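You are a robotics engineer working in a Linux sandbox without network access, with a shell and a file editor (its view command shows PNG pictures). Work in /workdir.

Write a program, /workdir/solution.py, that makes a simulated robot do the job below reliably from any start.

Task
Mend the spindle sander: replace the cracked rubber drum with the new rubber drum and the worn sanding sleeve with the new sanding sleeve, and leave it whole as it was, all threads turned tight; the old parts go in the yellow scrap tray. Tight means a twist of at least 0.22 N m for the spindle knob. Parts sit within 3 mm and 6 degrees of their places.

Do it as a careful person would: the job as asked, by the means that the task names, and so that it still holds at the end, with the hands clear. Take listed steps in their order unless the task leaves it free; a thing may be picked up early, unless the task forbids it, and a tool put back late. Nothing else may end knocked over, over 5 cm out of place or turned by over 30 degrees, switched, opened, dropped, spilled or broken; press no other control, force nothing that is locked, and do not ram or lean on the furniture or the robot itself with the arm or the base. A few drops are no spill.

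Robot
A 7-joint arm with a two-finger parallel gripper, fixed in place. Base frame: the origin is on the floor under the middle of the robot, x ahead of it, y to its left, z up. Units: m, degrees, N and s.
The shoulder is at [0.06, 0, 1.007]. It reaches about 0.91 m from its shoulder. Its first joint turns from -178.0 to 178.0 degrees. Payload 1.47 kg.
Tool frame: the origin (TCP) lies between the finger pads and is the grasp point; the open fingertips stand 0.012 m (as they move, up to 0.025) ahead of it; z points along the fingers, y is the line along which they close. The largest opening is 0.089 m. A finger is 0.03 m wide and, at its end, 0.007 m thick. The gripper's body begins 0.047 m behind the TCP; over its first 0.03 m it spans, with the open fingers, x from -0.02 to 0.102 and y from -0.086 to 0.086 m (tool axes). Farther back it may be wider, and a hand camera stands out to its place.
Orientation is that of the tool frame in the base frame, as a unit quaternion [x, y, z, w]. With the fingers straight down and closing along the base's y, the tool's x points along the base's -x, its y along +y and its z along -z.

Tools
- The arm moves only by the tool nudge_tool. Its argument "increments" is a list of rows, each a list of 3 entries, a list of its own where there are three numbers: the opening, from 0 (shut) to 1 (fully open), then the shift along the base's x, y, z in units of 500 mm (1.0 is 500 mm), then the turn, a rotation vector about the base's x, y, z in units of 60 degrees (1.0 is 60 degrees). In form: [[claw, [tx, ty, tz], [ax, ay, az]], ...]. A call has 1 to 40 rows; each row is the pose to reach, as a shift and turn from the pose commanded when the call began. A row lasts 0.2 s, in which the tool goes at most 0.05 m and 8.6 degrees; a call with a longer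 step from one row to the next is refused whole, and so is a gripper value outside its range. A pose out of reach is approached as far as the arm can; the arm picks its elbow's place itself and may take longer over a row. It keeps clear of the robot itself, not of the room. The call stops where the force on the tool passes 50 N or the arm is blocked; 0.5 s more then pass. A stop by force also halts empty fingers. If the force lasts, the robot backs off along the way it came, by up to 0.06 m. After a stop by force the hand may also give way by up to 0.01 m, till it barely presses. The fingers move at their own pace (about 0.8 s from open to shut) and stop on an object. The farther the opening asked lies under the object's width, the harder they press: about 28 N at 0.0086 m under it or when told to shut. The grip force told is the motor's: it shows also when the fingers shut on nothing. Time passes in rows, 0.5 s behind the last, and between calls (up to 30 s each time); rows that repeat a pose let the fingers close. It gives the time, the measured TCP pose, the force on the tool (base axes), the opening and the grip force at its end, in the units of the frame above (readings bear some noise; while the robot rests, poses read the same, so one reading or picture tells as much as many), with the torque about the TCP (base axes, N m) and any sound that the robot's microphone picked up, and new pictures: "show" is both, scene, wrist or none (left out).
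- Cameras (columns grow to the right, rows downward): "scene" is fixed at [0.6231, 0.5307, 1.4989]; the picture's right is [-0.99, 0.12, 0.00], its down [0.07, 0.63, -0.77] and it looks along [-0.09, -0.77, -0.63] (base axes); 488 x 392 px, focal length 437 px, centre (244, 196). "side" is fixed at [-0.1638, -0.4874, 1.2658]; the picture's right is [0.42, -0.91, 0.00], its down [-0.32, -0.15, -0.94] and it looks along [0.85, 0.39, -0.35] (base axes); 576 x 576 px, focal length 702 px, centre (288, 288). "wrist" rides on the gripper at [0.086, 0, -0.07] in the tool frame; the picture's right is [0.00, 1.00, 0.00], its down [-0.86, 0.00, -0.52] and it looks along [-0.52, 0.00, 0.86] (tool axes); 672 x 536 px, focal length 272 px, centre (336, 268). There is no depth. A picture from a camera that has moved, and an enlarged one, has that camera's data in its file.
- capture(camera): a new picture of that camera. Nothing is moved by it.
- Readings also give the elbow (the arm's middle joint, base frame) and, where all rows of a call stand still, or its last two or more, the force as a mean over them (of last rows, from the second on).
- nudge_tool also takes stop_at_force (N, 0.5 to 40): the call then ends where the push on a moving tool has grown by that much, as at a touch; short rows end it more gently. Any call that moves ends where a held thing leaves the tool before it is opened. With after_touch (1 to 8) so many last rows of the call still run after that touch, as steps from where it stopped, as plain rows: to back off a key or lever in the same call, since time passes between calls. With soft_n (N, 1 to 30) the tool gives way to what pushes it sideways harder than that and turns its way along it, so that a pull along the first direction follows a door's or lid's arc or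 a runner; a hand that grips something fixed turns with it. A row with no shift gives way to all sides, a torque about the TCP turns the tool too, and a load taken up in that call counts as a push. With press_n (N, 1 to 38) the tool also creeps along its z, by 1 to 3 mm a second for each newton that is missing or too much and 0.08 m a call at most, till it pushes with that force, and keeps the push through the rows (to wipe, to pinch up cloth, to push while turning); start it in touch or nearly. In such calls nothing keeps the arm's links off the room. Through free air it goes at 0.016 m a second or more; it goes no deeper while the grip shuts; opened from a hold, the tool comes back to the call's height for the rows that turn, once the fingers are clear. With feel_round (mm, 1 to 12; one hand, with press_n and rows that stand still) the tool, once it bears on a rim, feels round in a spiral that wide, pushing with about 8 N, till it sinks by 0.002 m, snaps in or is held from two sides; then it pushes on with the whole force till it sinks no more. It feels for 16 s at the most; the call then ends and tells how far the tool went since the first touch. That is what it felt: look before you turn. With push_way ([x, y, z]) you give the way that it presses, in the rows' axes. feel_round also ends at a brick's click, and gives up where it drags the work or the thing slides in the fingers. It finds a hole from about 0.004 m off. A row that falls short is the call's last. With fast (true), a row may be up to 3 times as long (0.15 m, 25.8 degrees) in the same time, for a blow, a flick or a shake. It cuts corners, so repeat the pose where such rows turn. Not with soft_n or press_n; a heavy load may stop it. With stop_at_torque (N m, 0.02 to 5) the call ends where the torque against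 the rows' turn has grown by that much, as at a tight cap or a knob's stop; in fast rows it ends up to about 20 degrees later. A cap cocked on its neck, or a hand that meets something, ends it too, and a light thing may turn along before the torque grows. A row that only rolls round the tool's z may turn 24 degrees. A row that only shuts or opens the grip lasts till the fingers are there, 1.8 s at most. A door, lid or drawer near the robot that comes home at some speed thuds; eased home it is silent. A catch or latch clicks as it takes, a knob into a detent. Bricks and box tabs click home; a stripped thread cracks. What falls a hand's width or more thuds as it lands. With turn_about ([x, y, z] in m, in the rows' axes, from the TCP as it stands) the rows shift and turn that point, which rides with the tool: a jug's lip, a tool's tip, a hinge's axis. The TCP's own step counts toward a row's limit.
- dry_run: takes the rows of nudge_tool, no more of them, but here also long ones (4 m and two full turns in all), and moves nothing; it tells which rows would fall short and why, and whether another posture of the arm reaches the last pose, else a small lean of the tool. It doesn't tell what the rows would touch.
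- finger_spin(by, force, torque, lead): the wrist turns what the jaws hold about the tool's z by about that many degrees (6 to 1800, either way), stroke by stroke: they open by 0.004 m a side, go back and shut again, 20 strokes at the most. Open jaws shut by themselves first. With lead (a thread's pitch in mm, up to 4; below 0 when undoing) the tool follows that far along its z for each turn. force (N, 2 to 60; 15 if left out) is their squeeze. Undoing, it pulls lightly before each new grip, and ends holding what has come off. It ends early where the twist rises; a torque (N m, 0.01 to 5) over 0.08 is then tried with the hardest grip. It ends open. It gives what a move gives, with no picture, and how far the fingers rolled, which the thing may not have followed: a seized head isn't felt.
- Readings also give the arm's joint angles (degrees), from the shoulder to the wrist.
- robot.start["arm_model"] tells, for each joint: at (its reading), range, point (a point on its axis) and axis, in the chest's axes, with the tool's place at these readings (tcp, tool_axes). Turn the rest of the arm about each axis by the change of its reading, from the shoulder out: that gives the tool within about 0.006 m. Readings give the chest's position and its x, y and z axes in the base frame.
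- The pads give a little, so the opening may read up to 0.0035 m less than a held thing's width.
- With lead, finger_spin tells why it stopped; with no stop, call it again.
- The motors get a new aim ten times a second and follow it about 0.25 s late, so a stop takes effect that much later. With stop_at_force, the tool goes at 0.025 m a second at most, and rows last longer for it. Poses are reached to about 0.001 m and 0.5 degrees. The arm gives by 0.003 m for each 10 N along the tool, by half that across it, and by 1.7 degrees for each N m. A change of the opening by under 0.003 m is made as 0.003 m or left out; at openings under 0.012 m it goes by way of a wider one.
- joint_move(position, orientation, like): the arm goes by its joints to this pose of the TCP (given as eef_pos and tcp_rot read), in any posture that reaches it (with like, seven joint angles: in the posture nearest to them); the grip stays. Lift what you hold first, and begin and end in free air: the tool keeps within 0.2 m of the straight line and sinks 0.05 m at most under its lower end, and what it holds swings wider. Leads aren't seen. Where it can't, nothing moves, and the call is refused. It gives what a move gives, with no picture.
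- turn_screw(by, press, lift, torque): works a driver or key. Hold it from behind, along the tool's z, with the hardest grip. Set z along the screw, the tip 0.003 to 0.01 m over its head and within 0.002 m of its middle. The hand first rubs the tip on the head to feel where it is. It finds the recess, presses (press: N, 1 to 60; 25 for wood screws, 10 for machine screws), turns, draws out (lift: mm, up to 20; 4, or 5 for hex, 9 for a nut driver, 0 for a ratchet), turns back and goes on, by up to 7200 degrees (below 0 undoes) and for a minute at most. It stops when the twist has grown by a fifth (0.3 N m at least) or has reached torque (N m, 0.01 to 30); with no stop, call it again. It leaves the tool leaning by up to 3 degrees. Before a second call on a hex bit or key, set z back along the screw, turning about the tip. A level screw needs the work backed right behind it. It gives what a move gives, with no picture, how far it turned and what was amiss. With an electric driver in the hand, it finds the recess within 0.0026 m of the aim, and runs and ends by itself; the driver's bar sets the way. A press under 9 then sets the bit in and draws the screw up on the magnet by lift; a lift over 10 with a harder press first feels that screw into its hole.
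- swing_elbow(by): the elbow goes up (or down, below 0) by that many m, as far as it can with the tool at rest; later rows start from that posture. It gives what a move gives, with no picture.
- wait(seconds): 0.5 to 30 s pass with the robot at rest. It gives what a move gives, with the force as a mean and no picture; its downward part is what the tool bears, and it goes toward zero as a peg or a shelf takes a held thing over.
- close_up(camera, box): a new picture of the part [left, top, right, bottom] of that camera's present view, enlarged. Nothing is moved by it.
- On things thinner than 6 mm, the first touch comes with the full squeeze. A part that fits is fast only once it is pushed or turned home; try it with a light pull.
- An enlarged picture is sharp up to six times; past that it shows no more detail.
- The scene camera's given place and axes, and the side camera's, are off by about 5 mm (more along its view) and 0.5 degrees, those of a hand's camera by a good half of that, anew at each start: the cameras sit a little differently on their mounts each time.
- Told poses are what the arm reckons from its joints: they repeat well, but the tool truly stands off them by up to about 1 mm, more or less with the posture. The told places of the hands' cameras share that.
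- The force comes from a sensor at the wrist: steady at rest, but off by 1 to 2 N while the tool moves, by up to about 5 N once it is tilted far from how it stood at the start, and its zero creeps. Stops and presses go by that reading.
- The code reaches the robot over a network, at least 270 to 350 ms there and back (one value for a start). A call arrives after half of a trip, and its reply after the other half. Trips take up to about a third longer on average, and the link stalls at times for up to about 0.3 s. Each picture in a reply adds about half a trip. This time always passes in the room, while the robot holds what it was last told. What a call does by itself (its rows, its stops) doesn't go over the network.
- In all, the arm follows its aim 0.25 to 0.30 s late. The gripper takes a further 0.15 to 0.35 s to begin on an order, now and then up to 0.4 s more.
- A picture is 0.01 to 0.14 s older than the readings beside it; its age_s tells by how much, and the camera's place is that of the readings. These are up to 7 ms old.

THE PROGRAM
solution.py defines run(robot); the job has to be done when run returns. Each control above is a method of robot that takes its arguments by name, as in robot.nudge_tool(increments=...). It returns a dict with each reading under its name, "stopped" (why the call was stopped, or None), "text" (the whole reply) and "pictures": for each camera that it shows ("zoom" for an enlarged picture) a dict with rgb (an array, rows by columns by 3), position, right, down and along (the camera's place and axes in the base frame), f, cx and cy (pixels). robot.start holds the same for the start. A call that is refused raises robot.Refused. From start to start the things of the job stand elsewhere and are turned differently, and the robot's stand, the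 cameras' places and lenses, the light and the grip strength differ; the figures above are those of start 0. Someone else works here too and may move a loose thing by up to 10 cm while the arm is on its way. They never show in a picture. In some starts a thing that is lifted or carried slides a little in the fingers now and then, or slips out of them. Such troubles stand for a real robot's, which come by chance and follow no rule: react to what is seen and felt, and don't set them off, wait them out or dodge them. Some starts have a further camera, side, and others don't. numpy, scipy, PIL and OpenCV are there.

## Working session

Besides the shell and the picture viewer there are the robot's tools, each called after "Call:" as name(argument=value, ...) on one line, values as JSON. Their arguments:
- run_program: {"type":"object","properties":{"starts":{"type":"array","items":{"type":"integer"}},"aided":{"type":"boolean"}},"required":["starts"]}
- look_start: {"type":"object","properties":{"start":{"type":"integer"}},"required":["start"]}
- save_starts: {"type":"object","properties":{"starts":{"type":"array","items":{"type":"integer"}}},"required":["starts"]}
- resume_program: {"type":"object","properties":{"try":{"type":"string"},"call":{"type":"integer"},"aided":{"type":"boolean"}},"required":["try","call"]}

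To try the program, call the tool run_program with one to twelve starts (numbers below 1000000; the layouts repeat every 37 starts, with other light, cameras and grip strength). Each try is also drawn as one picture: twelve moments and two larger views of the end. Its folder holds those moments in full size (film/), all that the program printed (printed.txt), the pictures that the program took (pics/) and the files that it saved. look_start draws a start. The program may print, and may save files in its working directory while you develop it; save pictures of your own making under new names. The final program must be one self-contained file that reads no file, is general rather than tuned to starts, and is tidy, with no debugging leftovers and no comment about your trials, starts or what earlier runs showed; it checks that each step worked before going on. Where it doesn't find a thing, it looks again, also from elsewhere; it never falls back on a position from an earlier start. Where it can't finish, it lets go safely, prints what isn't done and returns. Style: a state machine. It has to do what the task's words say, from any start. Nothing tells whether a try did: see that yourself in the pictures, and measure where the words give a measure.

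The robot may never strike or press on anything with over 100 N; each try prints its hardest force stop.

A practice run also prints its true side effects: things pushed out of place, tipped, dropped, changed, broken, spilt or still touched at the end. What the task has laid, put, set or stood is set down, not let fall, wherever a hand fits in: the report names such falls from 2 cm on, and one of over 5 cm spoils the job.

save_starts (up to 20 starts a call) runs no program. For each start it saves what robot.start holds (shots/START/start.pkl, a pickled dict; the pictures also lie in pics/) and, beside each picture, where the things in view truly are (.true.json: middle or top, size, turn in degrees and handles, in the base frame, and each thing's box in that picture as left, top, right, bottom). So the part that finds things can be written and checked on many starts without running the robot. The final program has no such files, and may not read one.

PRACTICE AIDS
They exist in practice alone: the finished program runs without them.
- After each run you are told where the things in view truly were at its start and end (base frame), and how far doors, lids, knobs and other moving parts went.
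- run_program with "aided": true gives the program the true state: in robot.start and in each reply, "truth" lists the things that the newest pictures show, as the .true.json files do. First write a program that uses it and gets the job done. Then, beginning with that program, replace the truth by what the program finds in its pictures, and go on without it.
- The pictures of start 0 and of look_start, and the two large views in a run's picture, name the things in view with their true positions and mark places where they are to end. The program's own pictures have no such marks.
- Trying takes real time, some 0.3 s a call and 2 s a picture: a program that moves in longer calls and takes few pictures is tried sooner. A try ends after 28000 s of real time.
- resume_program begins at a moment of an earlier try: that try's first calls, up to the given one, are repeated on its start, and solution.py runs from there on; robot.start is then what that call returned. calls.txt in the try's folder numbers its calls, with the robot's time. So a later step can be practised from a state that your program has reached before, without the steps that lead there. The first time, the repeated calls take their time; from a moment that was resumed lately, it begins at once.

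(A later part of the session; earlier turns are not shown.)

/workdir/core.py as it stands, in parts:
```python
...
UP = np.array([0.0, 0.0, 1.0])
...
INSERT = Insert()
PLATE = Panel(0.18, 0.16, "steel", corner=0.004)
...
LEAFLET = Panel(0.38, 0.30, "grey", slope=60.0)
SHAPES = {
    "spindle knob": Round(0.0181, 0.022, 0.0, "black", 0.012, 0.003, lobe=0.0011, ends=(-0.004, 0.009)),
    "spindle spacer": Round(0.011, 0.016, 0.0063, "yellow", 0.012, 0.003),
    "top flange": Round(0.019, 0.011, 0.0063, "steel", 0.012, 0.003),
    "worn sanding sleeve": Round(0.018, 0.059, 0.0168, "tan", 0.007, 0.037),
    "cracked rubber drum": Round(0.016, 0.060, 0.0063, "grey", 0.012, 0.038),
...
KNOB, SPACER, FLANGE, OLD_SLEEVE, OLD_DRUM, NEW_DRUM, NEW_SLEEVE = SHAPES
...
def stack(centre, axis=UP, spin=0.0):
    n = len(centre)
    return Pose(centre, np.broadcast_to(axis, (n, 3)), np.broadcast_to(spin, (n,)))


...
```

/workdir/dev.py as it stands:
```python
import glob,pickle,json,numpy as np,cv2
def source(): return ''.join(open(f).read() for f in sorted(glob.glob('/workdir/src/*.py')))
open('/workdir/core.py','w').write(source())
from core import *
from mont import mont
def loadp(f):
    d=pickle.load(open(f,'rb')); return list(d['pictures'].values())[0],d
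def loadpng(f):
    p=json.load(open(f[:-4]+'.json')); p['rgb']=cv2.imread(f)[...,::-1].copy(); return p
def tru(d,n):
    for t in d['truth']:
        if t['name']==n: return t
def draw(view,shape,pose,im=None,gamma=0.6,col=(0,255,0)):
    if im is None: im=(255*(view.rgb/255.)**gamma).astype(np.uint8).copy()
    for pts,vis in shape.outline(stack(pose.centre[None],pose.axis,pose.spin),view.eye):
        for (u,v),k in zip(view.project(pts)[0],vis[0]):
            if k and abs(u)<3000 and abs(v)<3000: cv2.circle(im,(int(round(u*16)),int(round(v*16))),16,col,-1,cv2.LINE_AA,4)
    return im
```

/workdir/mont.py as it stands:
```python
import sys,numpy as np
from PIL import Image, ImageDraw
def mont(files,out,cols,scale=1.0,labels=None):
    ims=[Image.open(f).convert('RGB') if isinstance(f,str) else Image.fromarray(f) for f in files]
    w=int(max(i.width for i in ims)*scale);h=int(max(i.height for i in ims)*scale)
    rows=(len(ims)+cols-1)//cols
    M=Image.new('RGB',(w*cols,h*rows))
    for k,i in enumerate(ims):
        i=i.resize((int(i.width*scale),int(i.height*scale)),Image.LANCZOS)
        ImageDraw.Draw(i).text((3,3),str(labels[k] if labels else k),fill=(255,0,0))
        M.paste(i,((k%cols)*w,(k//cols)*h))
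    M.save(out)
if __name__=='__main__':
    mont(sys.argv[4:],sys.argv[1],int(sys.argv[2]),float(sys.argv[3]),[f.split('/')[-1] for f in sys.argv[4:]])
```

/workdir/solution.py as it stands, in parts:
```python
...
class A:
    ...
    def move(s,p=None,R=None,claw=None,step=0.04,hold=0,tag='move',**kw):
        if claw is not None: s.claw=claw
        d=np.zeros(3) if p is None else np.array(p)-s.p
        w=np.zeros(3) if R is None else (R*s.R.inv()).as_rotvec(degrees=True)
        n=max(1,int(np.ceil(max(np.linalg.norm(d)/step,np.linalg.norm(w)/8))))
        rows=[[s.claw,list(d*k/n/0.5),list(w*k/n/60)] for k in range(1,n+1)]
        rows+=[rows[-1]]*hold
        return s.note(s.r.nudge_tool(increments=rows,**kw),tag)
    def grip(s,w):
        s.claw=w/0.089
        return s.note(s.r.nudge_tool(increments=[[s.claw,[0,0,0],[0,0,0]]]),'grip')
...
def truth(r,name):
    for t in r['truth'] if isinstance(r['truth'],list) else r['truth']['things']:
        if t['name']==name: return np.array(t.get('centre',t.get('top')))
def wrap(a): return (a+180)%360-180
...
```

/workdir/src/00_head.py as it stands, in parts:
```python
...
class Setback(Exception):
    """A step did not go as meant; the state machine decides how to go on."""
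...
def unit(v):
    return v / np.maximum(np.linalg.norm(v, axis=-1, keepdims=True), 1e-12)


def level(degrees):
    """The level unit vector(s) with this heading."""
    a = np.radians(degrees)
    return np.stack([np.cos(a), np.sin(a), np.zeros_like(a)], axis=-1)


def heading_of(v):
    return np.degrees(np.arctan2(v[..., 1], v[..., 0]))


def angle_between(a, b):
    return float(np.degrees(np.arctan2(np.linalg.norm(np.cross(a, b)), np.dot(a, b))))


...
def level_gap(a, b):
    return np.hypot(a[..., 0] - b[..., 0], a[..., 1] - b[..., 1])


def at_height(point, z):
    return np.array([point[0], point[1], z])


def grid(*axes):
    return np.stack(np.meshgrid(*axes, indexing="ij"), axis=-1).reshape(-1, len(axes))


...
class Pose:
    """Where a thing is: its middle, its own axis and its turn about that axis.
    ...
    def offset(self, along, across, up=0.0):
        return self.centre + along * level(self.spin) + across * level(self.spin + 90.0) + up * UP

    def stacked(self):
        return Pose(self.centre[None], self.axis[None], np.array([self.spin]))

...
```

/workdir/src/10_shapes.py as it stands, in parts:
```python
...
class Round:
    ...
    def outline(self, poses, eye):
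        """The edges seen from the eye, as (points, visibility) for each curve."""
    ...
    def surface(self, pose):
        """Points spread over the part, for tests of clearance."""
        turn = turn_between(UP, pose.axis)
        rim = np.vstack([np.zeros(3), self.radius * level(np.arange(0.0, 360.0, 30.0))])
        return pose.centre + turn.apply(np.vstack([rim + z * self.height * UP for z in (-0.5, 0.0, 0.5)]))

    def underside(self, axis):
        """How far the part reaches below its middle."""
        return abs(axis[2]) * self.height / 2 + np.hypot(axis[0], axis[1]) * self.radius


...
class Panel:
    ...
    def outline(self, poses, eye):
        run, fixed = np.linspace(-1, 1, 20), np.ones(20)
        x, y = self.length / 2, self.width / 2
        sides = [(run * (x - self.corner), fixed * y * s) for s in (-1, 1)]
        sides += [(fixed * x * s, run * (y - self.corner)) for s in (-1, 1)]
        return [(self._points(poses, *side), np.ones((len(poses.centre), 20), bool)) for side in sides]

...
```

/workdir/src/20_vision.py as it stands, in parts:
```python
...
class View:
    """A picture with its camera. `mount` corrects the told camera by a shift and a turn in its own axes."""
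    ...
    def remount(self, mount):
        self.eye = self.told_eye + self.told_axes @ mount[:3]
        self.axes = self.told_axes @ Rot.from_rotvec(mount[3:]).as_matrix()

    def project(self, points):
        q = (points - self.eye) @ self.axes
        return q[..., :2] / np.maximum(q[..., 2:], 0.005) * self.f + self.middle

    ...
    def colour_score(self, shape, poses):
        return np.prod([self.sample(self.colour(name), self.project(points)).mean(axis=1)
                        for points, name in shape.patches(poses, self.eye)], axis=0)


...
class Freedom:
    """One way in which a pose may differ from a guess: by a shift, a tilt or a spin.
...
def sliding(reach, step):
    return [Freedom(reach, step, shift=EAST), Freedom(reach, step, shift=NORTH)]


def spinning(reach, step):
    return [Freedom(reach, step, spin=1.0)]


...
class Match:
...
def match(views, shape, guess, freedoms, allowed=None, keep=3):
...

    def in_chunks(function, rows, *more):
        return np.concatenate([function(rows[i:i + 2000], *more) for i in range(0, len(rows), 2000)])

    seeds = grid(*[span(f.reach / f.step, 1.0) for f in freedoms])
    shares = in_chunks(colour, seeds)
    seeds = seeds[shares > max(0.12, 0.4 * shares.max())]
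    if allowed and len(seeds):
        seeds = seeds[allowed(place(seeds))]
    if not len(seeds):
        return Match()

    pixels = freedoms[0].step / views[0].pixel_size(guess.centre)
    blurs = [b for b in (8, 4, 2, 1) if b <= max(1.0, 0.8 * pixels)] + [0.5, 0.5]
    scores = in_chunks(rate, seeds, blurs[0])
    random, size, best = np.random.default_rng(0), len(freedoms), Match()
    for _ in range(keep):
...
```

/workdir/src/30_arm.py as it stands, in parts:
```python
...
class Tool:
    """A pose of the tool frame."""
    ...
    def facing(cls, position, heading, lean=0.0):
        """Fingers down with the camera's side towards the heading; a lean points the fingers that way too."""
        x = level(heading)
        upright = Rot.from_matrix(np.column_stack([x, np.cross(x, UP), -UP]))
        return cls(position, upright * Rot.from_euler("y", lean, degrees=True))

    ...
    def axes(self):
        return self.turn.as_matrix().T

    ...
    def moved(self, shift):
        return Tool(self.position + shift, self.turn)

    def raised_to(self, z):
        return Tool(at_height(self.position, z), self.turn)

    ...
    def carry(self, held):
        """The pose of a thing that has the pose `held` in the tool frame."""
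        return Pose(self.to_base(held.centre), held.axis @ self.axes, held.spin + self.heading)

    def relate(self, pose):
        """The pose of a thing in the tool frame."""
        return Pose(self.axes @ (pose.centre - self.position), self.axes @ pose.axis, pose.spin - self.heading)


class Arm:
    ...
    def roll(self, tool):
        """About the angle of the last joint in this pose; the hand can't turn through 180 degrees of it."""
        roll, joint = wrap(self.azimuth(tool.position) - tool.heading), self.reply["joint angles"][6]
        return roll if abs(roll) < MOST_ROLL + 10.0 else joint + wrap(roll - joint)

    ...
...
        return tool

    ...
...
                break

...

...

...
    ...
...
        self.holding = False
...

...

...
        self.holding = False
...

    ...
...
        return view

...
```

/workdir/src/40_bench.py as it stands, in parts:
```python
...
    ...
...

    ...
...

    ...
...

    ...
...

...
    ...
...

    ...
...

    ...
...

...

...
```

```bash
    def overreach(self, tool):
        along = tool.axes[2]
        hand = tool.position - WRIST_BACK * along - self.shoulder
        return np.hypot(hand @ along, np.linalg.norm(np.cross(hand, along)) - WRIST_ASIDE) - WRIST_REACH

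    def reaches(self, tool):
        return self.overreach(tool) <= 0.0 and abs(wrap(self.azimuth(tool.position) - tool.heading)) <= MOST_ROLL

    def within_reach(self, tool):
        """The pose, drawn towards the robot as far as need be."""
        inward = -0.004 * level(self.azimuth(tool.position))
        while self.overreach(tool) > 0.0 and level_gap(tool.position, self.shoulder) > 0.2:
            tool = tool.moved(inward)
        return tool

    # -- moves --

    def between(self, start, goal, step):
        """Poses along the straight way, turning in the sense that the wrist allows."""
        turn = wrap(self.azimuth(goal.position) - self.azimuth(start.position)) - self.roll(goal) + self.roll(start)
        swings = start.swing.as_rotvec(degrees=True), goal.swing.as_rotvec(degrees=True)
        shift, swing, heading = goal.position - start.position, swings[1] - swings[0], start.heading
        count = int(np.ceil(max(np.linalg.norm(shift) / step, (abs(turn) + np.linalg.norm(swing)) / 7.5, 1.0)))
        return [Tool(start.position + share * shift, Rot.from_rotvec(swings[0] + share * swing, degrees=True)
                     * Tool.facing(None, heading + share * turn).turn) for share in np.arange(1, count + 1) / count]

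    def _row(self, tool):
        shift = (tool.position - self.aim.position) / 0.5
        turn = (tool.turn * self.aim.turn.inv()).as_rotvec(degrees=True) / 60.0
        return [self.opening / FULL_OPENING, shift.tolist(), turn.tolist()]

    def _follow(self, goal, step, **options):
        """Goes straight to the goal; true if the move was stopped on its way."""
        path = self.between(self.aim, goal, step)
        for first in range(0, len(path), 20):
            leg = path[first:first + 20]
            self._note(self.robot.nudge_tool(increments=[self._row(tool) for tool in leg], **options), leg[-1])
            if self.reply["stopped"]:
                return True
        return False

    def move(self, goal, step=0.035):
        if self._follow(goal, step):
            raise Setback(f"the arm was stopped ({self.reply['stopped']})")

    def settle(self, goal):
        """Goes to the goal, and corrects what the readings show to be left."""
        for _ in range(4):
            self.move(goal, 0.02)
            if (np.linalg.norm(self.pose.position - goal.position) < 0.0005
                    and np.degrees((self.pose.turn * goal.turn.inv()).magnitude()) < 0.6):
                break

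    def probe(self, goal, force, step=0.003):
        """Goes slowly to the goal; true if a touch ended the move."""
        return self._follow(goal, step, stop_at_force=force)

    def feel_down(self, radius_mm):
        """Presses down, feeling round for the way in, until the held part sinks no more."""
        self._note(self.robot.nudge_tool(increments=[self._row(self.aim)] * 3, press_n=8.0,
                                         feel_round=radius_mm, push_way=[0.0, 0.0, -1.0]))

    def unfold(self, azimuth):
        """Takes a posture with the elbow up and the hand high, from which plain rows go on smoothly."""
        height = self.shoulder[2] + 0.14
        for distance, roll in grid([0.42, 0.36, 0.48], [90.0, 30.0, -90.0]):
            tool = Tool.facing(at_height(self.shoulder + distance * level(azimuth), height), azimuth - roll)
            try:
                self._note(self.robot.joint_move(
                    position=tool.position.tolist(), orientation=tool.turn.as_quat().tolist(),
                    like=[azimuth, 0.0, 0.0, 90.0, 0.0, 90.0, float(roll)]))
                return
            except self.robot.Refused:
                continue

    # -- fingers --

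    def set_opening(self, opening):
        self.holding = False
        self.opening = opening
        self._note(self.robot.nudge_tool(increments=[self._row(self.aim)]), self.aim)

    def grips(self):
        return self.reply["opening"] > self.opening + 0.0008 and self.reply["grip_force"] > 2.0

    def spin(self, degrees, force, torque):
        """Turns the knob along its thread, stroke by stroke; gives the reason if it ended early."""
        self.holding = False
        self._note(self.robot.finger_spin(by=degrees, force=force, torque=torque,
                                          lead=float(np.copysign(THREAD_PITCH_MM, degrees))))
        self.opening = self.reply["opening"]
        return self.reply["stopped"]

    # -- camera --

    def look(self):
        """The wrist camera's whole picture, with the hand itself left out."""
        view = View(self.robot.capture(camera="wrist")["pictures"]["wrist"], self.mount)
        for box in finger_boxes(self.reply["opening"]) + [PALM_BOX]:
            view.hide(self.pose.to_base(grid(*box)))
        return view

    def look_at(self, points):
        """An enlarged picture of the place that these points take up."""
        view, size = self.start_view, np.array(self.start_view.rgb.shape[1::-1])
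        pixels = view.project(self.start_pose.to_base((points - self.pose.position) @ self.pose.axes.T))
        low, high = pixels.min(axis=0), pixels.max(axis=0)
        half = size * np.clip(np.max((high - low + 30.0) / size), 0.17, 1.0) / 2
        middle = np.clip((low + high) / 2, half, size - half)
        box = np.round(np.r_[middle - half, middle + half]).astype(int).tolist()
        return View(self.robot.close_up(camera="wrist", box=box)["pictures"]["zoom"], self.mount)
E
cat > src/40_bench.py <<'E'


# ---------------------------------------------------------------------------
# The bench: where things are, and where the hand has room
# ---------------------------------------------------------------------------

@dataclass
class Block:
    """A box, widened by `radius` round its third axis. The hand likes to keep `room` from it."""
    centre: np.ndarray
    axes: np.ndarray
    half: tuple
    radius: float = 0.0
    room: float = 0.012

    @classmethod
    def upright(cls, pose, along, across, heights, **more):
        """The box with these ranges along, across and above a pose."""
        ranges = np.array([along, across, heights])
        axes = np.array([level(pose.spin), level(pose.spin + 90.0), UP])
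        return cls(pose.offset(*ranges.mean(axis=1)), axes, np.ptp(ranges, axis=1) / 2, **more)

    def distance(self, points):
        beyond = np.maximum(abs((points - self.centre) @ self.axes.T) - self.half, 0.0)
        return np.hypot(np.maximum(np.hypot(beyond[..., 0], beyond[..., 1]) - self.radius, 0.0), beyond[..., 2])


def clearance(blocks, points):
    return np.min([block.distance(points) for block in blocks], axis=0)


def crowding(blocks, points):
    """0 where the points have all the room they like, infinite where they touch a block."""
    shares = np.array([block.distance(points).min() / block.room for block in blocks])
    return np.inf if shares.min() < 0.1 else float(np.sum(np.maximum(1.0 - shares, 0.0) ** 2))


class Bench:
    """What is known of the things on the bench. The sander's pose is that of its plate: it runs along
    the bench, and across it leads away from the robot."""

    def __init__(self, sander):
        self.sander = sander
        self.leaflet = None
        self.tray = None
        self.parts = {name: self.seat(name) for name in (OLD_DRUM, OLD_SLEEVE, FLANGE, SPACER, KNOB)}

    @property
    def top(self):
        return self.sander.centre[2] - SANDER_HEIGHT

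    @property
    def stud_top(self):
        return self.sander.centre[2] + STUD_TOP

    def seat(self, name):
        shape = SHAPES[name]
        return Pose(self.sander.offset(0.0, 0.0, shape.seat + shape.height / 2))

    def on_spindle(self, pose):
        return level_gap(pose.centre, self.sander.centre) < 0.006 and pose.tilt < 20.0

    @staticmethod
    def over(pose, panel, points, margin=0.0):
        """Which points lie over a level panel, at least the margin inside its edge."""
        away = points - pose.centre
        return ((abs(away @ level(pose.spin)) < panel.length / 2 - margin)
                & (abs(away @ level(pose.spin + 90.0)) < panel.width / 2 - margin))

    def in_tray(self, pose):
        return bool(self.tray and self.over(self.tray, TRAY, pose.centre, 0.008))

    def floor(self, points):
        """The height of what a thing would rest on at these points."""
        heights = np.where(self.over(self.sander, PLATE, points), self.sander.centre[2], self.top)
        return heights + (TRAY_FLOOR * self.over(self.tray, TRAY, points) if self.tray else 0.0)

    def standing(self, name, point):
        return Pose(at_height(point, self.floor(point) + SHAPES[name].height / 2))

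    def fixtures(self):
        sander, down = self.sander, -SANDER_HEIGHT
        blocks = [Block.upright(sander, (-2.0, 2.0), (-2.0, 2.0), (-1.0, down), room=0.002),
                  Block.upright(sander, (-0.09, 0.09), (-0.08, 0.08), (down, 0.0), room=0.002),
                  Block.upright(sander, (-0.102, 0.112), (-0.086, 0.082), (down, -0.014)),
                  Block.upright(sander, (-2.0, 2.0), (0.32, 1.0), (down, 1.0), room=0.02)]
        leaflet, half = self.leaflet, LEAFLET.length / 2
        if not leaflet:
            leaflet, half = Pose(sander.offset(0.0, 0.15, down + 0.132), spin=sander.spin), 1.0
        along = level(leaflet.spin)
        rising = Rot.from_rotvec(LEAFLET.slope * along, degrees=True).apply(level(leaflet.spin + 90.0))
        face = np.cross(along, rising)
        return blocks + [Block(leaflet.centre - 0.1 * face, np.array([along, rising, face]),
                               (half, LEAFLET.width / 2, 0.1), room=0.025)]

    def blocks(self, without=()):
        """Everything that the hand must keep clear of."""
        blocks = self.fixtures()
        blocks.append(Block.upright(self.sander, (0.0, 0.0), (0.0, 0.0), (0.0, STUD_TOP),
                                    radius=SHAFT_RADIUS, room=0.005))
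        if self.tray:
            x, y, down = TRAY.length / 2, TRAY.width / 2, (-TRAY_RIM, 0.0)
            for s in (-1, 1):
                blocks.append(Block.upright(self.tray, (s * x, s * x), (-y, y), down, radius=0.002, room=0.006))
                blocks.append(Block.upright(self.tray, (-x, x), (s * y, s * y), down, radius=0.002, room=0.006))
        for name, pose in self.parts.items():
            if name not in without:
                shape, axes = SHAPES[name], turn_between(UP, pose.axis).as_matrix().T
                blocks.append(Block(pose.centre, axes, (0.0, 0.0, shape.height / 2), shape.radius + shape.lobe,
                                    room=0.002 if self.on_spindle(pose) else 0.012))
        return blocks

    def in_sight(self, eye, points):
        """Which points the sander and the leaflet leave free for this eye."""
        rays = points[:, None] + np.linspace(0.0, 1.0, 30)[:, None] * (eye - points)[:, None]
        return clearance(self.fixtures(), rays).min(axis=1) > 0.0

    def spare_places(self):
        """Points on the plate and beside the sander where a part can wait."""
        corners = grid([-0.064, 0.064], [-0.052, 0.052])
        beside = grid([-0.18, 0.18], [-0.13, -0.065, 0.0])
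        return [self.sander.offset(*point) for point in np.vstack([corners, beside])]

    def tray_places(self):
        return [self.tray.offset(*point) for point in grid([0.0, -0.018, 0.018], [-0.034, 0.034])]

    def free_for(self, name, point, spacing):
        return all(level_gap(pose.centre, point) >= spacing or self.on_spindle(pose)
                   for other, pose in self.parts.items() if other != name)


class Planner:
    """Chooses grips, set-downs and ways that the arm reaches and that keep clear of the bench's things."""

    HEADINGS = np.arange(-135.0, 136.0, 15.0)   # from straight away from the robot
    LEANS = (0.0, 12.0, 20.0, 28.0, 36.0, 44.0)
    TRAVEL_ROOM = 0.012

    def __init__(self, arm, bench):
        self.arm, self.bench = arm, bench

    @staticmethod
    def grip_on(name, pose, heading, lean):
        """The tool's pose with its pads on an upright part."""
        shape, tool = SHAPES[name], Tool.facing(pose.centre, heading, lean)
        corner = (FINGERTIP - PAD) * np.cos(np.radians(lean)) + FINGER_WIDTH / 2 * abs(np.sin(np.radians(lean)))
        height = max(shape.grip_height + FINGERTIP - PAD, 0.003 + corner) - shape.height / 2
        return tool.moved(height * UP - PAD * tool.axes[2])

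    @staticmethod
    def bringing(held, target, heading):
        """The tool's pose that stands the held part upright at the target."""
        tool = Tool.facing(target.centre, heading, np.degrees(np.arctan2(held.axis[0], -held.axis[2])))
        return tool.moved(-held.centre @ tool.axes)

    def hover(self, name, pose, tool):
        """The pose straight above, with the fingertips clear of the part and of the spindle."""
        top = pose.centre[2] + SHAPES[name].underside(pose.axis)
        if self.bench.on_spindle(pose):
            top = max(top, self.bench.stud_top)
        return tool.raised_to(top + 0.012 + FINGERTIP + FINGER_WIDTH / 2 * abs(tool.axes[0][2]))

    def _cost(self, name, pose, tool, blocks):
        """How unwelcome it is to come down from above to this pose at a part."""
        above = self.hover(name, pose, tool)
        if not (self.arm.reaches(tool) and self.arm.reaches(above)):
            return np.inf
        hand = hand_points(SHAPES[name].width + SPARE_OPENING)
        column = [tool.raised_to(z) for z in np.linspace(tool.position[2], above.position[2], 3)]
        eye = above.to_base(np.array([0.086, 0.0, -0.07]))
        hidden = not self.bench.in_sight(eye, pose.centre[None])[0]
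        return (crowding(blocks, np.vstack([each.to_base(hand) for each in column])) + 0.3 * hidden
                + 0.0004 * abs(self.arm.roll(tool) - self.arm.roll(self.arm.pose)))

    def _best(self, name, options):
        """The cheapest of the options (pose, tool, extra cost), or None if none is possible."""
        blocks = self.bench.blocks(without=[name])
        costs = [self._cost(name, pose, tool, blocks) + extra for pose, tool, extra in options]
        return options[int(np.argmin(costs))][:2] if min(costs, default=np.inf) < np.inf else None

    def _headings(self, pose):
        azimuth = self.arm.azimuth(pose.centre)
        return azimuth + (np.array([-90.0, 90.0]) if self.bench.on_spindle(pose) else self.HEADINGS)

    def grip(self, name, pose, leans=LEANS):
        """The best grip on a part, or None. The knob is taken across two of its flats."""
        options = []
        for lean in leans:
            headings = self.arm.azimuth(pose.centre) + self.HEADINGS if lean else self._headings(pose)
            if SHAPES[name].lobe and not self.bench.on_spindle(pose):
                headings = pose.spin + np.arange(0.0, 360.0, 60.0)
            options += [(pose, self.grip_on(name, pose, heading, lean), 0.3 * bool(lean) + 0.005 * lean)
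                        for heading in headings]
        best = self._best(name, options)
        return best and best[1]

    def set_down(self, name, held, targets, extras=None):
        """The best of the targets for the held part with the tool's pose there, or None."""
        return self._best(name, [(target, self.bringing(held, target, heading), extra)
                                 for target, extra in zip(targets, extras or [0.0] * len(targets))
                                 for heading in self._headings(target)])

    def into_tray(self, name, held):
        places = [point for point in self.bench.tray_places() if self.bench.free_for(name, point, 0.045)]
        return self.set_down(name, held, [self.bench.standing(name, point) for point in places],
                             [2.0 * level_gap(point, self.bench.tray.centre) for point in places])

    def aside(self, name, held):
        """A near spare place from which the part can be taken again with the hand upright."""
        bench = self.bench
        targets = [bench.standing(name, point) for point in bench.spare_places()
                   if bench.free_for(name, point, 0.08)
                   and not (bench.tray and bench.over(bench.tray, TRAY, point, -0.04))]
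        targets = [target for target in targets if self.grip(name, target, leans=[0.0])]
        return self.set_down(name, held, targets, [3.0 * level_gap(target.centre, self.arm.pose.position)
                                                   + level_gap(target.centre, self.arm.shoulder) for target in targets])

    def way(self, goal, load=None):
        """The corners of the lowest way to the goal (up, across, down) that keeps clear of everything."""
        arm, blocks = self.arm, self.bench.blocks()
        points = hand_points(arm.opening) if load is None else np.vstack([hand_points(arm.opening), load])

        def room(tools):
            return clearance(blocks, np.vstack([tool.to_base(points) for tool in tools])).min()

        start = arm.aim
        needed = max(min(self.TRAVEL_ROOM, room([start]), room([goal])) - 0.002, 0.001)
        lowest = max(start.position[2], goal.position[2])
        for height in lowest + np.r_[np.arange(0.0, 0.1, 0.015), np.arange(0.1, 0.3, 0.03)]:
            corners = [arm.within_reach(tool.raised_to(height)) for tool in (start, goal)] + [goal]
            path = [tool for a, b in zip([start] + corners, corners) for tool in arm.between(a, b, 0.01)]
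            if room(path) >= needed and max(map(arm.overreach, path)) < 0.006:
                return [b for a, b in zip([start] + corners, corners)
                        if np.linalg.norm(b.position - a.position) > 0.002 or b is corners[1]]
        raise Setback("there is no clear way for the hand")
E
```

```text
(no output)
```

```bash
cd /workdir; cat > src/45_find.py <<'E'


# ---------------------------------------------------------------------------
# Finding things
# ---------------------------------------------------------------------------

SURE = 0.40     # the score that a match needs in a search
LIKELY = 0.25   # and at a place where the thing is expected


def lobes(shape):
    return spinning(24.0, 12.0) if shape.lobe else []


def find_insert(view, near, reach):
    return match([view], INSERT, Pose(near), sliding(reach, 0.005))


def find_sander(views, centre, azimuth):
    """The plate's pose round the insert, turned so that across it leads away from the robot."""
    found = match(views, PLATE, Pose(centre, spin=azimuth - 90.0), sliding(0.0, 0.001) + spinning(88.0, 2.0))
    if found.score < LIKELY:
        raise Setback("the sander's plate is not seen clearly")
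    return Pose(centre, spin=found.pose.spin)


def find_leaflet(views, bench):
    sander = bench.sander
    guess = Pose(sander.offset(0.0, 0.18, 0.132 - SANDER_HEIGHT), spin=sander.spin)
    found = match(views, LEAFLET, guess, [Freedom(0.3, 0.008, shift=level(sander.spin)), Freedom(
        0.08, 0.008, shift=level(sander.spin + 90.0))] + spinning(14.0, 2.0), keep=6)
    return found.pose if found.score > 0.18 else None


def find_tray(view, bench, near, reach):
    found = match([view], TRAY, Pose(at_height(near, bench.top + TRAY_RIM)),
                  sliding(reach, 0.006) + spinning(87.0, 6.0))
    return found


def find_part(view, bench, name, near, reach, fallen=False):
    """The best match of a part that stands, or if it has fallen also lies, on the bench or the plate."""
    shape, best = SHAPES[name], Match()
    stances = [(UP, lobes(shape))] + [(EAST, [Freedom(84.0, 12.0, tilt=UP)])] * fallen
    for floor in (bench.top, bench.sander.centre[2]):
        def allowed(poses):
            places = poses.centre
            free = [level_gap(places, pose.centre) > 0.02 for other, pose in bench.parts.items() if other != name]
            return np.all([abs(bench.floor(places) - floor) < 0.01, bench.in_sight(view.eye, places), *free], axis=0)

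        for axis, turning in stances:
            guess = Pose(at_height(near, floor + shape.underside(axis)), axis)
            best = max(best, match([view], shape, guess, sliding(reach, 0.0035) + turning, allowed))
    return best


def measure_resting(view, name, guess):
    """A close measure of a part that rests near the guess."""
    shape = SHAPES[name]
    turning = [Freedom(9.0, 3.0, tilt=UP)] if 45.0 < guess.tilt < 135.0 else lobes(shape)
    return match([view], shape, guess, sliding(0.009, 0.001) + turning)


def measure_on_spindle(view, name, seat):
    """A close measure of how high a part sits on the spindle."""
    shape = SHAPES[name]
    play = [replace(freedom, toll=0.01) for freedom in sliding(0.0005, 0.0005)]
    return match([view], shape, replace(seat, centre=seat.centre + 0.006 * UP),
                 [Freedom(0.012, 0.001, shift=UP)] + play + lobes(shape))


def measure_held(view, name, guess, tool):
    """A close measure of a part in the fingers, where it can slide and tip between the pads."""
    shape, closing = SHAPES[name], tool.axes[1]
    return match([view], shape, guess,
                 [Freedom(0.012, 0.0012, shift=guess.axis, toll=0.002),
                  Freedom(0.006, 0.0012, shift=np.cross(closing, guess.axis), toll=0.004),
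                  Freedom(0.0, 0.0004, shift=closing, toll=0.004),
                  Freedom(14.0, 2.0, tilt=closing, toll=0.004)] + lobes(shape))
E
cat > src/50_repair.py <<'E'


# ---------------------------------------------------------------------------
# The job, as a state machine
# ---------------------------------------------------------------------------

class State(Enum):
    LOCATE = auto()     # find the sander
    SURVEY = auto()     # measure it, the camera and the things round it
    UNSCREW = auto()    # turn the knob off its thread
    SEARCH = auto()     # look for the step's part
    PICK = auto()
    LIFT = auto()
    PLACE = auto()
    VERIFY = auto()     # see where the part has come to rest
    TIGHTEN = auto()
    INSPECT = auto()    # see that the whole job holds
    RECOVER = auto()    # get the hand free after a setback
    GIVE_UP = auto()
    RETREAT = auto()
    END = auto()


class Goal(Enum):
    ASIDE = "set aside"
    TRAY = "put in the scrap tray"
    SPINDLE = "fitted on the spindle"


STEPS = [(KNOB, Goal.ASIDE), (SPACER, Goal.ASIDE), (FLANGE, Goal.ASIDE),
         (OLD_SLEEVE, Goal.TRAY), (OLD_DRUM, Goal.TRAY),
         (NEW_DRUM, Goal.SPINDLE), (NEW_SLEEVE, Goal.SPINDLE),
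         (FLANGE, Goal.SPINDLE), (SPACER, Goal.SPINDLE), (KNOB, Goal.SPINDLE)]

# Views of the insert: the hand's heading from straight away from the robot, its lean and its distance.
SURVEY_POSES = [(-90.0, 0.0, 0.29), (-90.0, 0.0, 0.165), (-90.0, -20.0, 0.2), (0.0, 20.0, 0.19),
                (90.0, 22.0, 0.19), (90.0, -20.0, 0.2), (90.0, 0.0, 0.165), (90.0, 0.0, 0.29)]

MOST_SETBACKS = 8       # in one step
TIGHT_TORQUE = 0.5      # N m at the wrist; the thread keeps well over the 0.22 that is asked
SEATED = 0.0025         # how far from its seat a fitted part may be found


class Repair:
    def __init__(self, robot):
        self.robot, self.arm = robot, Arm(robot)
        self.insert = self.bench = self.planner = None
        self.steps = list(STEPS)
        self.held = None            # the pose, in the tool frame, of the part in the fingers
        self.last_seen = None       # where the step's part was last known to be
        self.knob_free = False
        self.setbacks = 0

    def run(self):
        state = State.LOCATE
        while state is not State.END:
            try:
                state = getattr(self, state.name.lower())()
            except (Setback, self.robot.Refused) as setback:
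                print(f"{state.name}, {self.name}: {setback}")
                state = self.after_setback(state)

    def after_setback(self, state):
        self.setbacks += 1
        if state is State.RETREAT:
            return State.END
        if state is State.GIVE_UP:
            return State.RETREAT
        if self.setbacks > MOST_SETBACKS:
            return State.GIVE_UP
        return State.LOCATE if state in (State.LOCATE, State.SURVEY) else State.RECOVER

    @property
    def name(self):
        return self.steps[0][0] if self.steps else KNOB

    @property
    def goal(self):
        return self.steps[0][1] if self.steps else Goal.SPINDLE

    @property
    def shape(self):
        return SHAPES[self.name]

    @property
    def carried(self):
        return self.arm.pose.carry(self.held)

    # -- getting about and looking --

    def travel(self, goal):
        load = self.shape.surface(self.held) if self.arm.holding else None
        for corner in self.planner.way(goal, load):
            self.arm.move(corner)

    def is_at(self, tool):
        pose = self.arm.pose
        return (np.linalg.norm(pose.position - tool.position) < 0.004
                and np.degrees((pose.turn * tool.turn.inv()).magnitude()) < 8.0)

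    def look_at(self, pose, margin=0.01):
        points = self.shape.surface(pose)
        return self.arm.look_at(np.vstack([points + margin * way for way in np.vstack([np.eye(3), -np.eye(3)])]))

    def look_down_on(self, point, side):
        """A wide view from above a point, with the camera to one side of the hand."""
        heading = self.arm.azimuth(point) + side
        above = at_height(point, self.bench.sander.centre[2] + 0.19) - 0.04 * level(heading)
        self.travel(self.arm.within_reach(Tool.facing(above, heading)))
        return self.arm.look()

    def viewpoints(self, first):
        """Where to look from, and with the camera on which side, beginning over the given point."""
        sander, side = self.bench.sander, np.copysign(90.0, -self.arm.roll(self.arm.pose))
        others = [sander.offset(*point) for point in grid([-0.22, 0.0, 0.2], [-0.12, 0.08])]
        points = [first] + sorted(others, key=lambda point: level_gap(point, first))
        return [(point, each) for point in points for each in (side, -side)]

    def update_neighbours(self, view):
        """Notes where the tray and the loose parts now are, as far as the view shows them near the hand."""
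        bench, hand = self.bench, self.arm.pose.position
        if bench.tray and level_gap(bench.tray.centre, hand) < 0.2:
            found = find_tray(view, bench, bench.tray.centre, 0.12)
            if found.score > SURE:
                bench.tray = found.pose
        for name, pose in list(bench.parts.items()):
            if name in (NEW_DRUM, NEW_SLEEVE) and not bench.on_spindle(pose) and level_gap(pose.centre, hand) < 0.2:
                found = find_part(view, bench, name, pose.centre, 0.12)
                if found.score > SURE:
                    bench.parts[name] = found.pose

    def seek_tray(self):
        bench = self.bench
        for point, side in self.viewpoints(bench.tray.centre if bench.tray else bench.sander.offset(-0.2, -0.05)):
            found = find_tray(self.look_down_on(point, side), bench, point, 0.2)
            if found.score > SURE:
                bench.tray = found.pose
                return
        raise Setback("the scrap tray is not to be seen")

    def check_grip(self):
        """Measures how the part sits in the fingers, for it may have slid."""
        tool, guess = self.arm.pose, self.carried
        found = measure_held(self.look_at(guess, 0.012), self.name, guess, tool)
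        if found.score > LIKELY and (np.linalg.norm(found.pose.centre - guess.centre) > 0.0012
                                     or angle_between(found.pose.axis, guess.axis) > 2.0):
            self.held = tool.relate(found.pose)

    # -- states --

    def locate(self):
        arm = self.arm
        everywhere = at_height(arm.shoulder, USUAL_PLATE_HEIGHT)
        pictures = self.robot.start["pictures"]
        if self.setbacks:
            pictures = {name: self.robot.capture(camera=name)["pictures"][name] for name in pictures}
        found = max(find_insert(View(picture), everywhere, 0.85) for picture in pictures.values())
        for turn in (0.0, 50.0, -50.0, 100.0, -100.0):
            if found.score > SURE:
                break
            arm.unfold(turn)
            found = find_insert(arm.look(), everywhere, 0.85)
        if found.score <= SURE:
            raise Setback("the sander is not to be seen")
        self.insert = found.pose.centre
        return State.SURVEY

    def survey(self):
        arm, azimuth = self.arm, self.arm.azimuth(self.insert)
        arm.unfold(azimuth)
        views, close_views = [arm.look()], []
        found = find_insert(views[0], self.insert, 0.08)
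        if found.score < LIKELY:
            raise Setback("the sander is not where it seemed to be")
        centre = found.pose.centre
        self.bench = bench = Bench(find_sander(views, centre, azimuth))
        self.planner = Planner(arm, bench)
        for side, lean, distance in SURVEY_POSES:
            tool = Tool.facing(centre, azimuth + side, lean)
            self.travel(arm.within_reach(tool.moved(-distance * tool.axes[2])))
            close_views.append(arm.look_at(centre + 0.044 * INSERT.CIRCLE))
            if distance > 0.25:
                views.append(arm.look())
        arm.mount, centre = calibrate(close_views, centre)
        for view in views:
            view.remount(arm.mount)

        self.bench = bench = Bench(find_sander(views, centre, azimuth))
        self.planner = Planner(arm, bench)
        bench.leaflet = find_leaflet(views, bench)
        found = max(find_tray(view, bench, centre, 0.4) for view in views)
        bench.tray = found.pose if found.score > SURE else None
        for name in (NEW_DRUM, NEW_SLEEVE):
            found = max(find_part(view, bench, name, centre, 0.35) for view in views)
            if found.score > SURE:
                bench.parts[name] = found.pose
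        self.setbacks = 0
        return State.UNSCREW

    def reach_for_knob(self):
        """Puts the open fingers round the knob on its thread."""
        pose = self.bench.parts[KNOB]
        tool = self.choose_grip(pose)
        self.arm.set_opening(self.shape.width + SPARE_OPENING)
        self.travel(self.planner.hover(KNOB, pose, tool))
        self.come_down(tool)

    def unscrew(self):
        arm = self.arm
        self.reach_for_knob()
        held = arm.pose.relate(self.bench.parts[KNOB])
        for _ in range(6):
            arm.spin(-1080.0, force=30.0, torque=1.0)
            if arm.reply["grip_force"] > 2.0 and abs(arm.reply["opening"] - self.shape.width) < 0.005:
                self.knob_free = True
                self.close_on(arm.pose.carry(held))
                return State.LIFT
        raise Setback("the knob does not come off")

    def search(self):
        bench, name = self.bench, self.name
        bench.parts.pop(name, None)
        first = bench.sander.offset(0.18, 0.0) if self.last_seen is None else self.last_seen
        for point, side in self.viewpoints(first):
            view = self.look_down_on(point, side)
            self.update_neighbours(view)
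            found = find_part(view, bench, name, point, 0.17, fallen=True)
            if level_gap(point, bench.sander.centre) < 0.06:
                seat = bench.seat(name)
                found = max(found, measure_on_spindle(self.look_at(seat, 0.02), name, seat))
            if found.score > SURE:
                bench.parts[name] = found.pose
                return State.PICK
        raise Setback("it is not to be seen")

    def choose_grip(self, pose):
        """A grip with which the part can also be brought to its goal."""
        planner, name = self.planner, self.name
        leans = planner.LEANS
        if self.goal is Goal.TRAY:
            fitting = [lean for lean in leans
                       if planner.into_tray(name, planner.grip_on(name, pose, 0.0, lean).relate(pose))]
            leans = fitting or leans
        tool = planner.grip(name, pose, leans)
        if not tool:
            raise Setback("there is no room to grip it")
        return tool

    def come_down(self, tool):
        self.arm.settle(tool.raised_to(self.arm.pose.position[2]))
        if self.arm.probe(tool, force=6.0, step=0.005):
            raise Setback("the fingers met something")
        self.arm.settle(tool)

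    def close_on(self, pose):
        arm, shape = self.arm, self.shape
        arm.set_opening(shape.width - shape.squeeze)
        if not arm.grips() or abs(arm.reply["opening"] - shape.width) > 0.005:
            raise Setback("it is not between the fingers")
        held, flat = arm.pose.relate(pose), np.array([1.0, 0.0, 1.0])
        self.held = Pose(held.centre * flat, unit(held.axis * flat), held.spin)
        self.bench.parts.pop(self.name)
        arm.holding = True

    def pick(self):
        bench, name = self.bench, self.name
        if self.goal is Goal.TRAY and not bench.tray:
            self.seek_tray()
        if name not in bench.parts:
            return State.SEARCH
        self.arm.set_opening(self.shape.width + SPARE_OPENING)
        for looks in range(5):
            pose = bench.parts[name]
            self.last_seen = pose.centre
            tool = self.choose_grip(pose)
            above = self.planner.hover(name, pose, tool)
            if looks and self.is_at(above):
                break
            self.travel(above)
            if bench.on_spindle(pose):
                break
            self.update_neighbours(self.arm.look())
            if level_gap(bench.parts[name].centre, pose.centre) < 0.008:
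                found = measure_resting(self.look_at(pose), name, pose)
                if found.score < LIKELY:
                    raise Setback("it is no longer where it was")
                bench.parts[name] = found.pose
        self.come_down(tool)
        self.close_on(pose)
        return State.LIFT

    def clear_height(self, pose):
        """The height of its middle at which a carried part is well clear of what lies under this pose."""
        bench = self.bench
        under = bench.stud_top if bench.on_spindle(pose) else bench.floor(pose.centre)
        if bench.in_tray(pose):
            under = bench.top + TRAY_RIM
        return under + 0.014 + self.shape.underside(pose.axis)

    def lift(self):
        pose = self.carried
        rise = self.clear_height(pose) - pose.centre[2]
        if rise > 0.002 and self.arm.probe(self.arm.pose.moved(rise * UP), force=30.0, step=0.005):
            raise Setback("it sticks")
        self.check_grip()
        return State.PLACE

    def choose_target(self):
        """Where the held part goes next: to its goal, or aside if this grip is not fit for that."""
        planner, name, held = self.planner, self.name, self.held
        choice = None
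        if self.goal is Goal.TRAY:
            choice = planner.into_tray(name, held)
        elif self.goal is Goal.SPINDLE and angle_between(held.axis, -UP) < 8.0:
            choice = planner.set_down(name, held, [self.bench.seat(name)])
        choice = choice or planner.aside(name, held)
        if not choice:
            raise Setback("there is no room to set it down")
        return choice

    def place(self):
        arm, bench = self.arm, self.bench
        for looks in range(5):
            target, tool = self.choose_target()
            above = tool.moved((self.clear_height(target) - target.centre[2]) * UP)
            if looks and self.is_at(above):
                break
            self.travel(above)
            if not bench.on_spindle(target):
                self.update_neighbours(arm.look())
            self.check_grip()
        arm.settle(above)
        if bench.on_spindle(target):
            self.slide_on(target, tool)
        else:
            self.set_on(target, tool)
        bench.parts[self.name] = self.carried
        self.last_seen = target.centre
        arm.set_opening(self.shape.width + SPARE_OPENING)
        return State.TIGHTEN if self.name == KNOB and bench.on_spindle(target) else State.VERIFY

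    def set_on(self, target, tool):
        """Lowers the part till it rests."""
        touched = self.arm.probe(tool.moved(-0.008 * UP), force=3.0, step=0.002)
        if not touched or self.carried.centre[2] - target.centre[2] > 0.012:
            raise Setback("it does not come to rest where it should")

    def slide_on(self, seat, tool):
        """Lowers the part over the spindle, and feels for the way in where it catches."""
        arm = self.arm
        rest = seat.centre[2] + (THREAD_RUN if self.name == KNOB else 0.0)
        for radius_mm in (3, 3, 5, 0):
            bottom = tool.position[2] + rest - seat.centre[2] - 0.004
            arm.probe(arm.aim.raised_to(bottom), force=4.0)
            if self.carried.centre[2] - rest < SEATED:
                return
            if radius_mm:
                arm.feel_down(radius_mm)
        raise Setback("it does not go down on the spindle")

    def rise_from(self, pose):
        above = self.planner.hover(self.name, pose, self.arm.aim)
        if above.position[2] > self.arm.aim.position[2]:
            self.arm.move(self.arm.within_reach(above), step=0.015)

    def verify(self):
        bench, name = self.bench, self.name
        pose = bench.parts[name]
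        self.rise_from(pose)
        if bench.on_spindle(pose):
            found = measure_on_spindle(self.look_at(pose), name, bench.seat(name))
        else:
            self.update_neighbours(self.arm.look())
            pose = bench.standing(name, pose.centre)
            found = measure_resting(self.look_at(pose), name, pose)
        if found.score < LIKELY:
            raise Setback("it is not where it was set down")
        bench.parts[name] = pose = found.pose
        reached = {Goal.ASIDE: not bench.on_spindle(pose), Goal.TRAY: bench.in_tray(pose),
                   Goal.SPINDLE: np.linalg.norm(pose.centre - bench.seat(name).centre) < SEATED}[self.goal]
        if reached:
            print(f"The {name} is {self.goal.value}.")
            self.steps.pop(0)
            self.setbacks, self.last_seen = 0, None
        else:
            self.setbacks += 1
        if self.setbacks > MOST_SETBACKS:
            return State.GIVE_UP
        return State.PICK if self.steps else State.INSPECT

    def tighten(self):
        arm, bench = self.arm, self.bench
        pose = Pose(at_height(bench.sander.centre, bench.parts[KNOB].centre[2]))
        arm.settle(self.planner.grip_on(KNOB, pose, arm.pose.heading, 0.0))
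        for _ in range(4):
            if arm.spin(900.0, force=20.0, torque=TIGHT_TORQUE):
                bench.parts[KNOB] = bench.seat(KNOB)
                return State.VERIFY
        raise Setback("the knob does not turn tight")

    def inspect(self):
        return State.RETREAT

    def recover(self):
        arm = self.arm
        if arm.holding:
            arm.move(arm.within_reach(arm.pose.moved(0.01 * UP)), step=0.01)
            return State.LIFT
        if self.name not in self.bench.parts:
            self.last_seen = arm.pose.position
        arm.set_opening(self.shape.width + SPARE_OPENING)
        arm.move(arm.within_reach(arm.pose.moved(0.06 * UP)), step=0.015)
        return State.SEARCH if self.knob_free else State.UNSCREW

    def give_up(self):
        for name, goal in self.steps:
            print(f"Not done: the {name} is not {goal.value}.")
        if self.arm.holding:
            choice = self.planner.aside(self.name, self.held)
            if choice:
                target, tool = choice
                self.travel(tool.moved((self.clear_height(target) - target.centre[2]) * UP))
                self.set_on(target, tool)
                self.arm.set_opening(self.shape.width + SPARE_OPENING)
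        return State.RETREAT

    def retreat(self):
        arm = self.arm
        if self.bench:
            azimuth = arm.azimuth(self.bench.sander.centre)
            self.travel(Tool.facing(arm.shoulder + 0.4 * level(azimuth) + 0.12 * UP,
                                    azimuth - np.copysign(90.0, arm.roll(arm.pose))))
        return State.END


def run(robot):
    Repair(robot).run()
E
cat > devwrap.py <<'E'


# ======================= development wrapper =======================
import pickle as _pk, time as _tm, traceback as _tb, builtins as _bi
_LOG = open('log.txt', 'w')
def _log(*a): _bi.print(*a, file=_LOG, flush=True)
def print(*a):
    _log('PRINT', *a); _bi.print(*a)
class _G: n = 0; truth = {}; k = 0; rep = None; t = 0
class _Proxy:
    def __init__(s, r): s._r = r; s.start = r.start; s.Refused = r.Refused; _truth(r.start)
    def __getattr__(s, name):
        f = getattr(s._r, name)
        def call(**kw):
            _G.n += 1
            r = f(**kw); _truth(r)
            if 'eef_pos' in r:
                _G.t = r['time_s']
                inc = kw.get('increments'); o = {k: v for k, v in kw.items() if k not in ('increments', 'like', 'orientation', 'position')}
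                tl = Tool(np.array(r['eef_pos']), Rot.from_quat(r['tcp_rot']))
                ex = [l for l in r['text'].split('\n') if not l.startswith(('time_s', 'eef_pos', 'tcp_rot', 'contact_force', 'ft_torque', 'opening', 'grip_force', 'joint angles', 'elbow', 'chest', 'mean force', 'stopped', 'truth')) and l.strip()]
                _log(f"#{_G.n} {r['time_s']:.1f} {name[:6]} {len(inc) if inc else ''} {o or ''} p{r['eef_pos']} h{tl.heading:.0f} l{angle_between(tl.axes[2], -UP):.1f} F{r['contact_force']} Tz{r['ft_torque'][2]} op{r['opening']} g{r['grip_force']} j{[round(j) for j in r['joint angles']]}", ('STOP ' + r['stopped'][:150]) if r['stopped'] else '', ex or '')
            else:
                for p in r['pictures'].values(): p['call'] = _G.n
                _log(f'#{_G.n} {name}')
            return r
        return call
def _truth(r):
    for t in r.get('truth') or []:
        o = _G.truth.get(t['name']); _G.truth[t['name']] = t
        if o and 'centre' in t and _G.rep and (t['name'] != _G.rep.name) and (np.linalg.norm(np.subtract(o['centre'], t['centre'])) > 0.0025):
            _log('   MOVED', t['name'], o['centre'], '->', t['centre'], t.get('tilt'))
_vi = View.__init__
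def _vinit(s, picture, mount=np.zeros(6)):
    _vi(s, picture, mount); s.call = picture.get('call', 0)
View.__init__ = _vinit
_match = match
def match(views, shape, guess, freedoms, allowed=None, keep=3):
    import sys
    t = _tm.process_time(); m = _match(views, shape, guess, freedoms, allowed, keep); t = _tm.process_time() - t
    who = sys._getframe(1).f_code.co_name
    name = next((n for n in SHAPES if SHAPES[n] is shape), 'scrap tray' if shape is TRAY else 'sander leaflet' if shape is LEAFLET else 'plate' if shape is PLATE else 'insert')
    if m.pose is None: return m
    _G.k += 1
    tr = _G.truth.get(name); o = ''
    if tr and 'centre' in tr: o = f"err{((m.pose.centre - tr['centre']) * 1000).round(1)} truetilt {tr.get('tilt')}"
    _log(f"   M{_G.k} v{[v.call for v in views]} {who} {name} s{m.score:.2f} c{views[0].colour_score(shape, m.pose.stacked())[0]:.2f} at{m.pose.centre.round(4)} d{((m.pose.centre - guess.centre) * 1000).round(1)} tilt{m.pose.tilt:.1f} dt{angle_between(m.pose.axis, guess.axis):.1f} spin{m.pose.spin:.0f} {o} {t:.1f}s")
    v = views[0]; im = (255 * (v.rgb / 255.) ** 0.6).astype(np.uint8).copy(); im[v.free == 0] //= 2
    for pts, vis in shape.outline(m.pose.stacked(), v.eye):
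        for (x, y), k in zip(v.project(pts)[0], vis[0]):
            if k and abs(x) < 3000 and abs(y) < 3000: cv2.circle(im, (int(x * 16), int(y * 16)), 18, (0, 255, 0), -1, cv2.LINE_AA, 4)
    cv2.putText(im, f'M{_G.k} #{v.call} {who} {m.score:.2f}', (5, 525), 0, 0.7, (255, 255, 0), 2)
    if who != 'insert_rim' and (m.score > 0.2 or who.startswith('measure')): cv2.imwrite(f'm{_G.k:03d}.jpg', im[..., ::-1], [1, 80])
    _REC.append(dict(k=_G.k, who=who, name=name, calls=[v.call for v in views], guess=vars(guess), pose=vars(m.pose), score=m.score, truth=tr,
                     mount=_G.rep.arm.mount, tool=(_G.rep.arm.pose.position, _G.rep.arm.pose.turn.as_quat()), opening=_G.rep.arm.reply['opening']))
    return m
_REC = []
_cal = calibrate
def calibrate(views, centre):
    m, c = _cal(views, centre); k = _G.truth.get('spindle knob')
    _log('   CAL', (m[:3] * 1000).round(2), np.degrees(m[3:]).round(2), c.round(5), ((c - at_height(k['centre'], 0.824)) * 1000).round(2) if k else '')
    return m, c
def _trace(name):
    f = getattr(Repair, name)
    def g(self):
        _log(f'== {name.upper()} {self.name} t={_G.t} next call {_G.n + 1}')
        _pk.dump(dict(state=name, insert=self.insert, bench=None if self.bench is None else {k: (vars(v) if isinstance(v, Pose) else {a: vars(b) for a, b in v.items()} if isinstance(v, dict) else v) for k, v in vars(self.bench).items()},
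                      left=len(self.steps), held=self.held and vars(self.held), holding=self.arm.holding, opening=self.arm.opening, mount=self.arm.mount, last_seen=self.last_seen, knob_free=self.knob_free),
                 open(f'state_{_G.n:04d}_{name}.pkl', 'wb'))
        return f(self)
    setattr(Repair, name, g)
for _s in State:
    if _s is not State.END: _trace(_s.name.lower())
def run(robot):
    t = _tm.process_time()
    try:
        _G.rep = Repair(_Proxy(robot)); _G.rep.run()
    except Exception:
        print(_tb.format_exc()[-1500:])
    _log('END', _G.t, 'cpu', _tm.process_time() - t); _pk.dump(_REC, open('rec.pkl', 'wb'))
E
cat > build.sh <<'E'
#!/bin/bash
cd /workdir; cat src/*.py > solution.py
[ "$1" = dev ] && cat devwrap.py >> solution.py
python3 -c "import ast;ast.parse(open('solution.py').read())"; wc -l solution.py
E
chmod +x build.sh
python3 - <<'E'
s=open('/workdir/dev.py').read()
s=s.replace("stack(pose.centre[None],pose.axis,pose.spin)","pose.stacked()")
open('/workdir/dev.py','w').write(s)
s=open('/workdir/src/20_vision.py').read()
s=s.replace("seeds = seeds[allowed(place(seeds))]","seeds = seeds[in_chunks(lambda rows: allowed(place(rows)), seeds)]")
open('/workdir/src/20_vision.py','w').write(s)
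E
cat > t_sur.py <<'E'
from dev import *
import time
ims=[]
for s in (1,2,3,6,7,23,34):
    L=lambda n:loadp(f'runs/014_start{s}/{n}.pkl')
    V=[View(L(n)[0]) for n in ('s0','s1')]; T={t['name']:t for n in ('s0','s1','tray') for t in L(n)[1]['truth']}
    k=T['spindle knob']; c=at_height(k['centre'],.824); t=time.time()
    mount,cc=calibrate([View(L(f'c{i}')[0]) for i in range(8)],c+[.003,.002,0])
    o=f'{s} cal {((cc-c)*1000).round(2)} {(mount[:3]*1000).round(1)} {np.degrees(mount[3:]).round(2)} {time.time()-t:.1f}s'
    for v in V: v.remount(mount)
    b=Bench(find_sander(V,cc,heading_of(c-[.06,0,0]))); b.leaflet=find_leaflet(V,b); u,w=level(b.sander.spin),level(b.sander.spin+90)
    d=b.leaflet.centre-T['sander leaflet']['centre']
    o+=f' yaw {wrap(b.sander.spin-k["yaw"]):.1f} leaf {d@u*1000:.0f} {d@w*1000:.0f} {wrap(b.leaflet.spin-T["sander leaflet"]["yaw"]):.1f}'
    f=max(find_tray(v,b,cc,.4) for v in V); b.tray=f.pose
    o+=f' tray {level_gap(f.pose.centre,np.array(T["yellow scrap tray"]["top"]))*1000:.0f} s{f.score:.2f}'
    im=draw(V[0],TRAY,b.tray); im=draw(V[0],LEAFLET,b.leaflet,im)
    for n in (NEW_DRUM,NEW_SLEEVE):
        F=[find_part(v,b,n,cc,.35) for v in V]
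        o+=' |'+' '.join(f'{level_gap(f.pose.centre,np.array(T[n]["centre"]))*1000:.1f} s{f.score:.2f}' for f in F if f.pose)
    print(o,f'{time.time()-t:.1f}s'); ims.append(im)
mont(ims,'v/a.png',4,.7)
E
python3 t_sur.py
```

```text
Traceback (most recent call last):
  File "/workdir/t_sur.py", line 8, in <module>
    mount,cc=calibrate([View(L(f'c{i}')[0]) for i in range(8)],c+[.003,.002,0])
             ~~~~~~~~~^^^^^^^^^^^^^^^^^^^^^^^^^^^^^^^^^^^^^^^^^^^^^^^^^^^^^^^^^
  File "/workdir/core.py", line 783, in calibrate
    rims = [insert_rim(view, centre) for view in views]
            ~~~~~~~~~~^^^^^^^^^^^^^^
  File "/workdir/core.py", line 767, in insert_rim
    found = match([view], INSERT, Pose(centre), sliding(0.012, 0.001) + [Freedom(0.006, 0.003, shift=UP)], keep=1)
  File "/workdir/core.py", line 761, in match
    best = max(best, Match(place(row[None])[0], float(rated.max())))
                           ~~~~~~~~~~~~~~~~^^^
TypeError: 'Pose' object is not subscriptable
```

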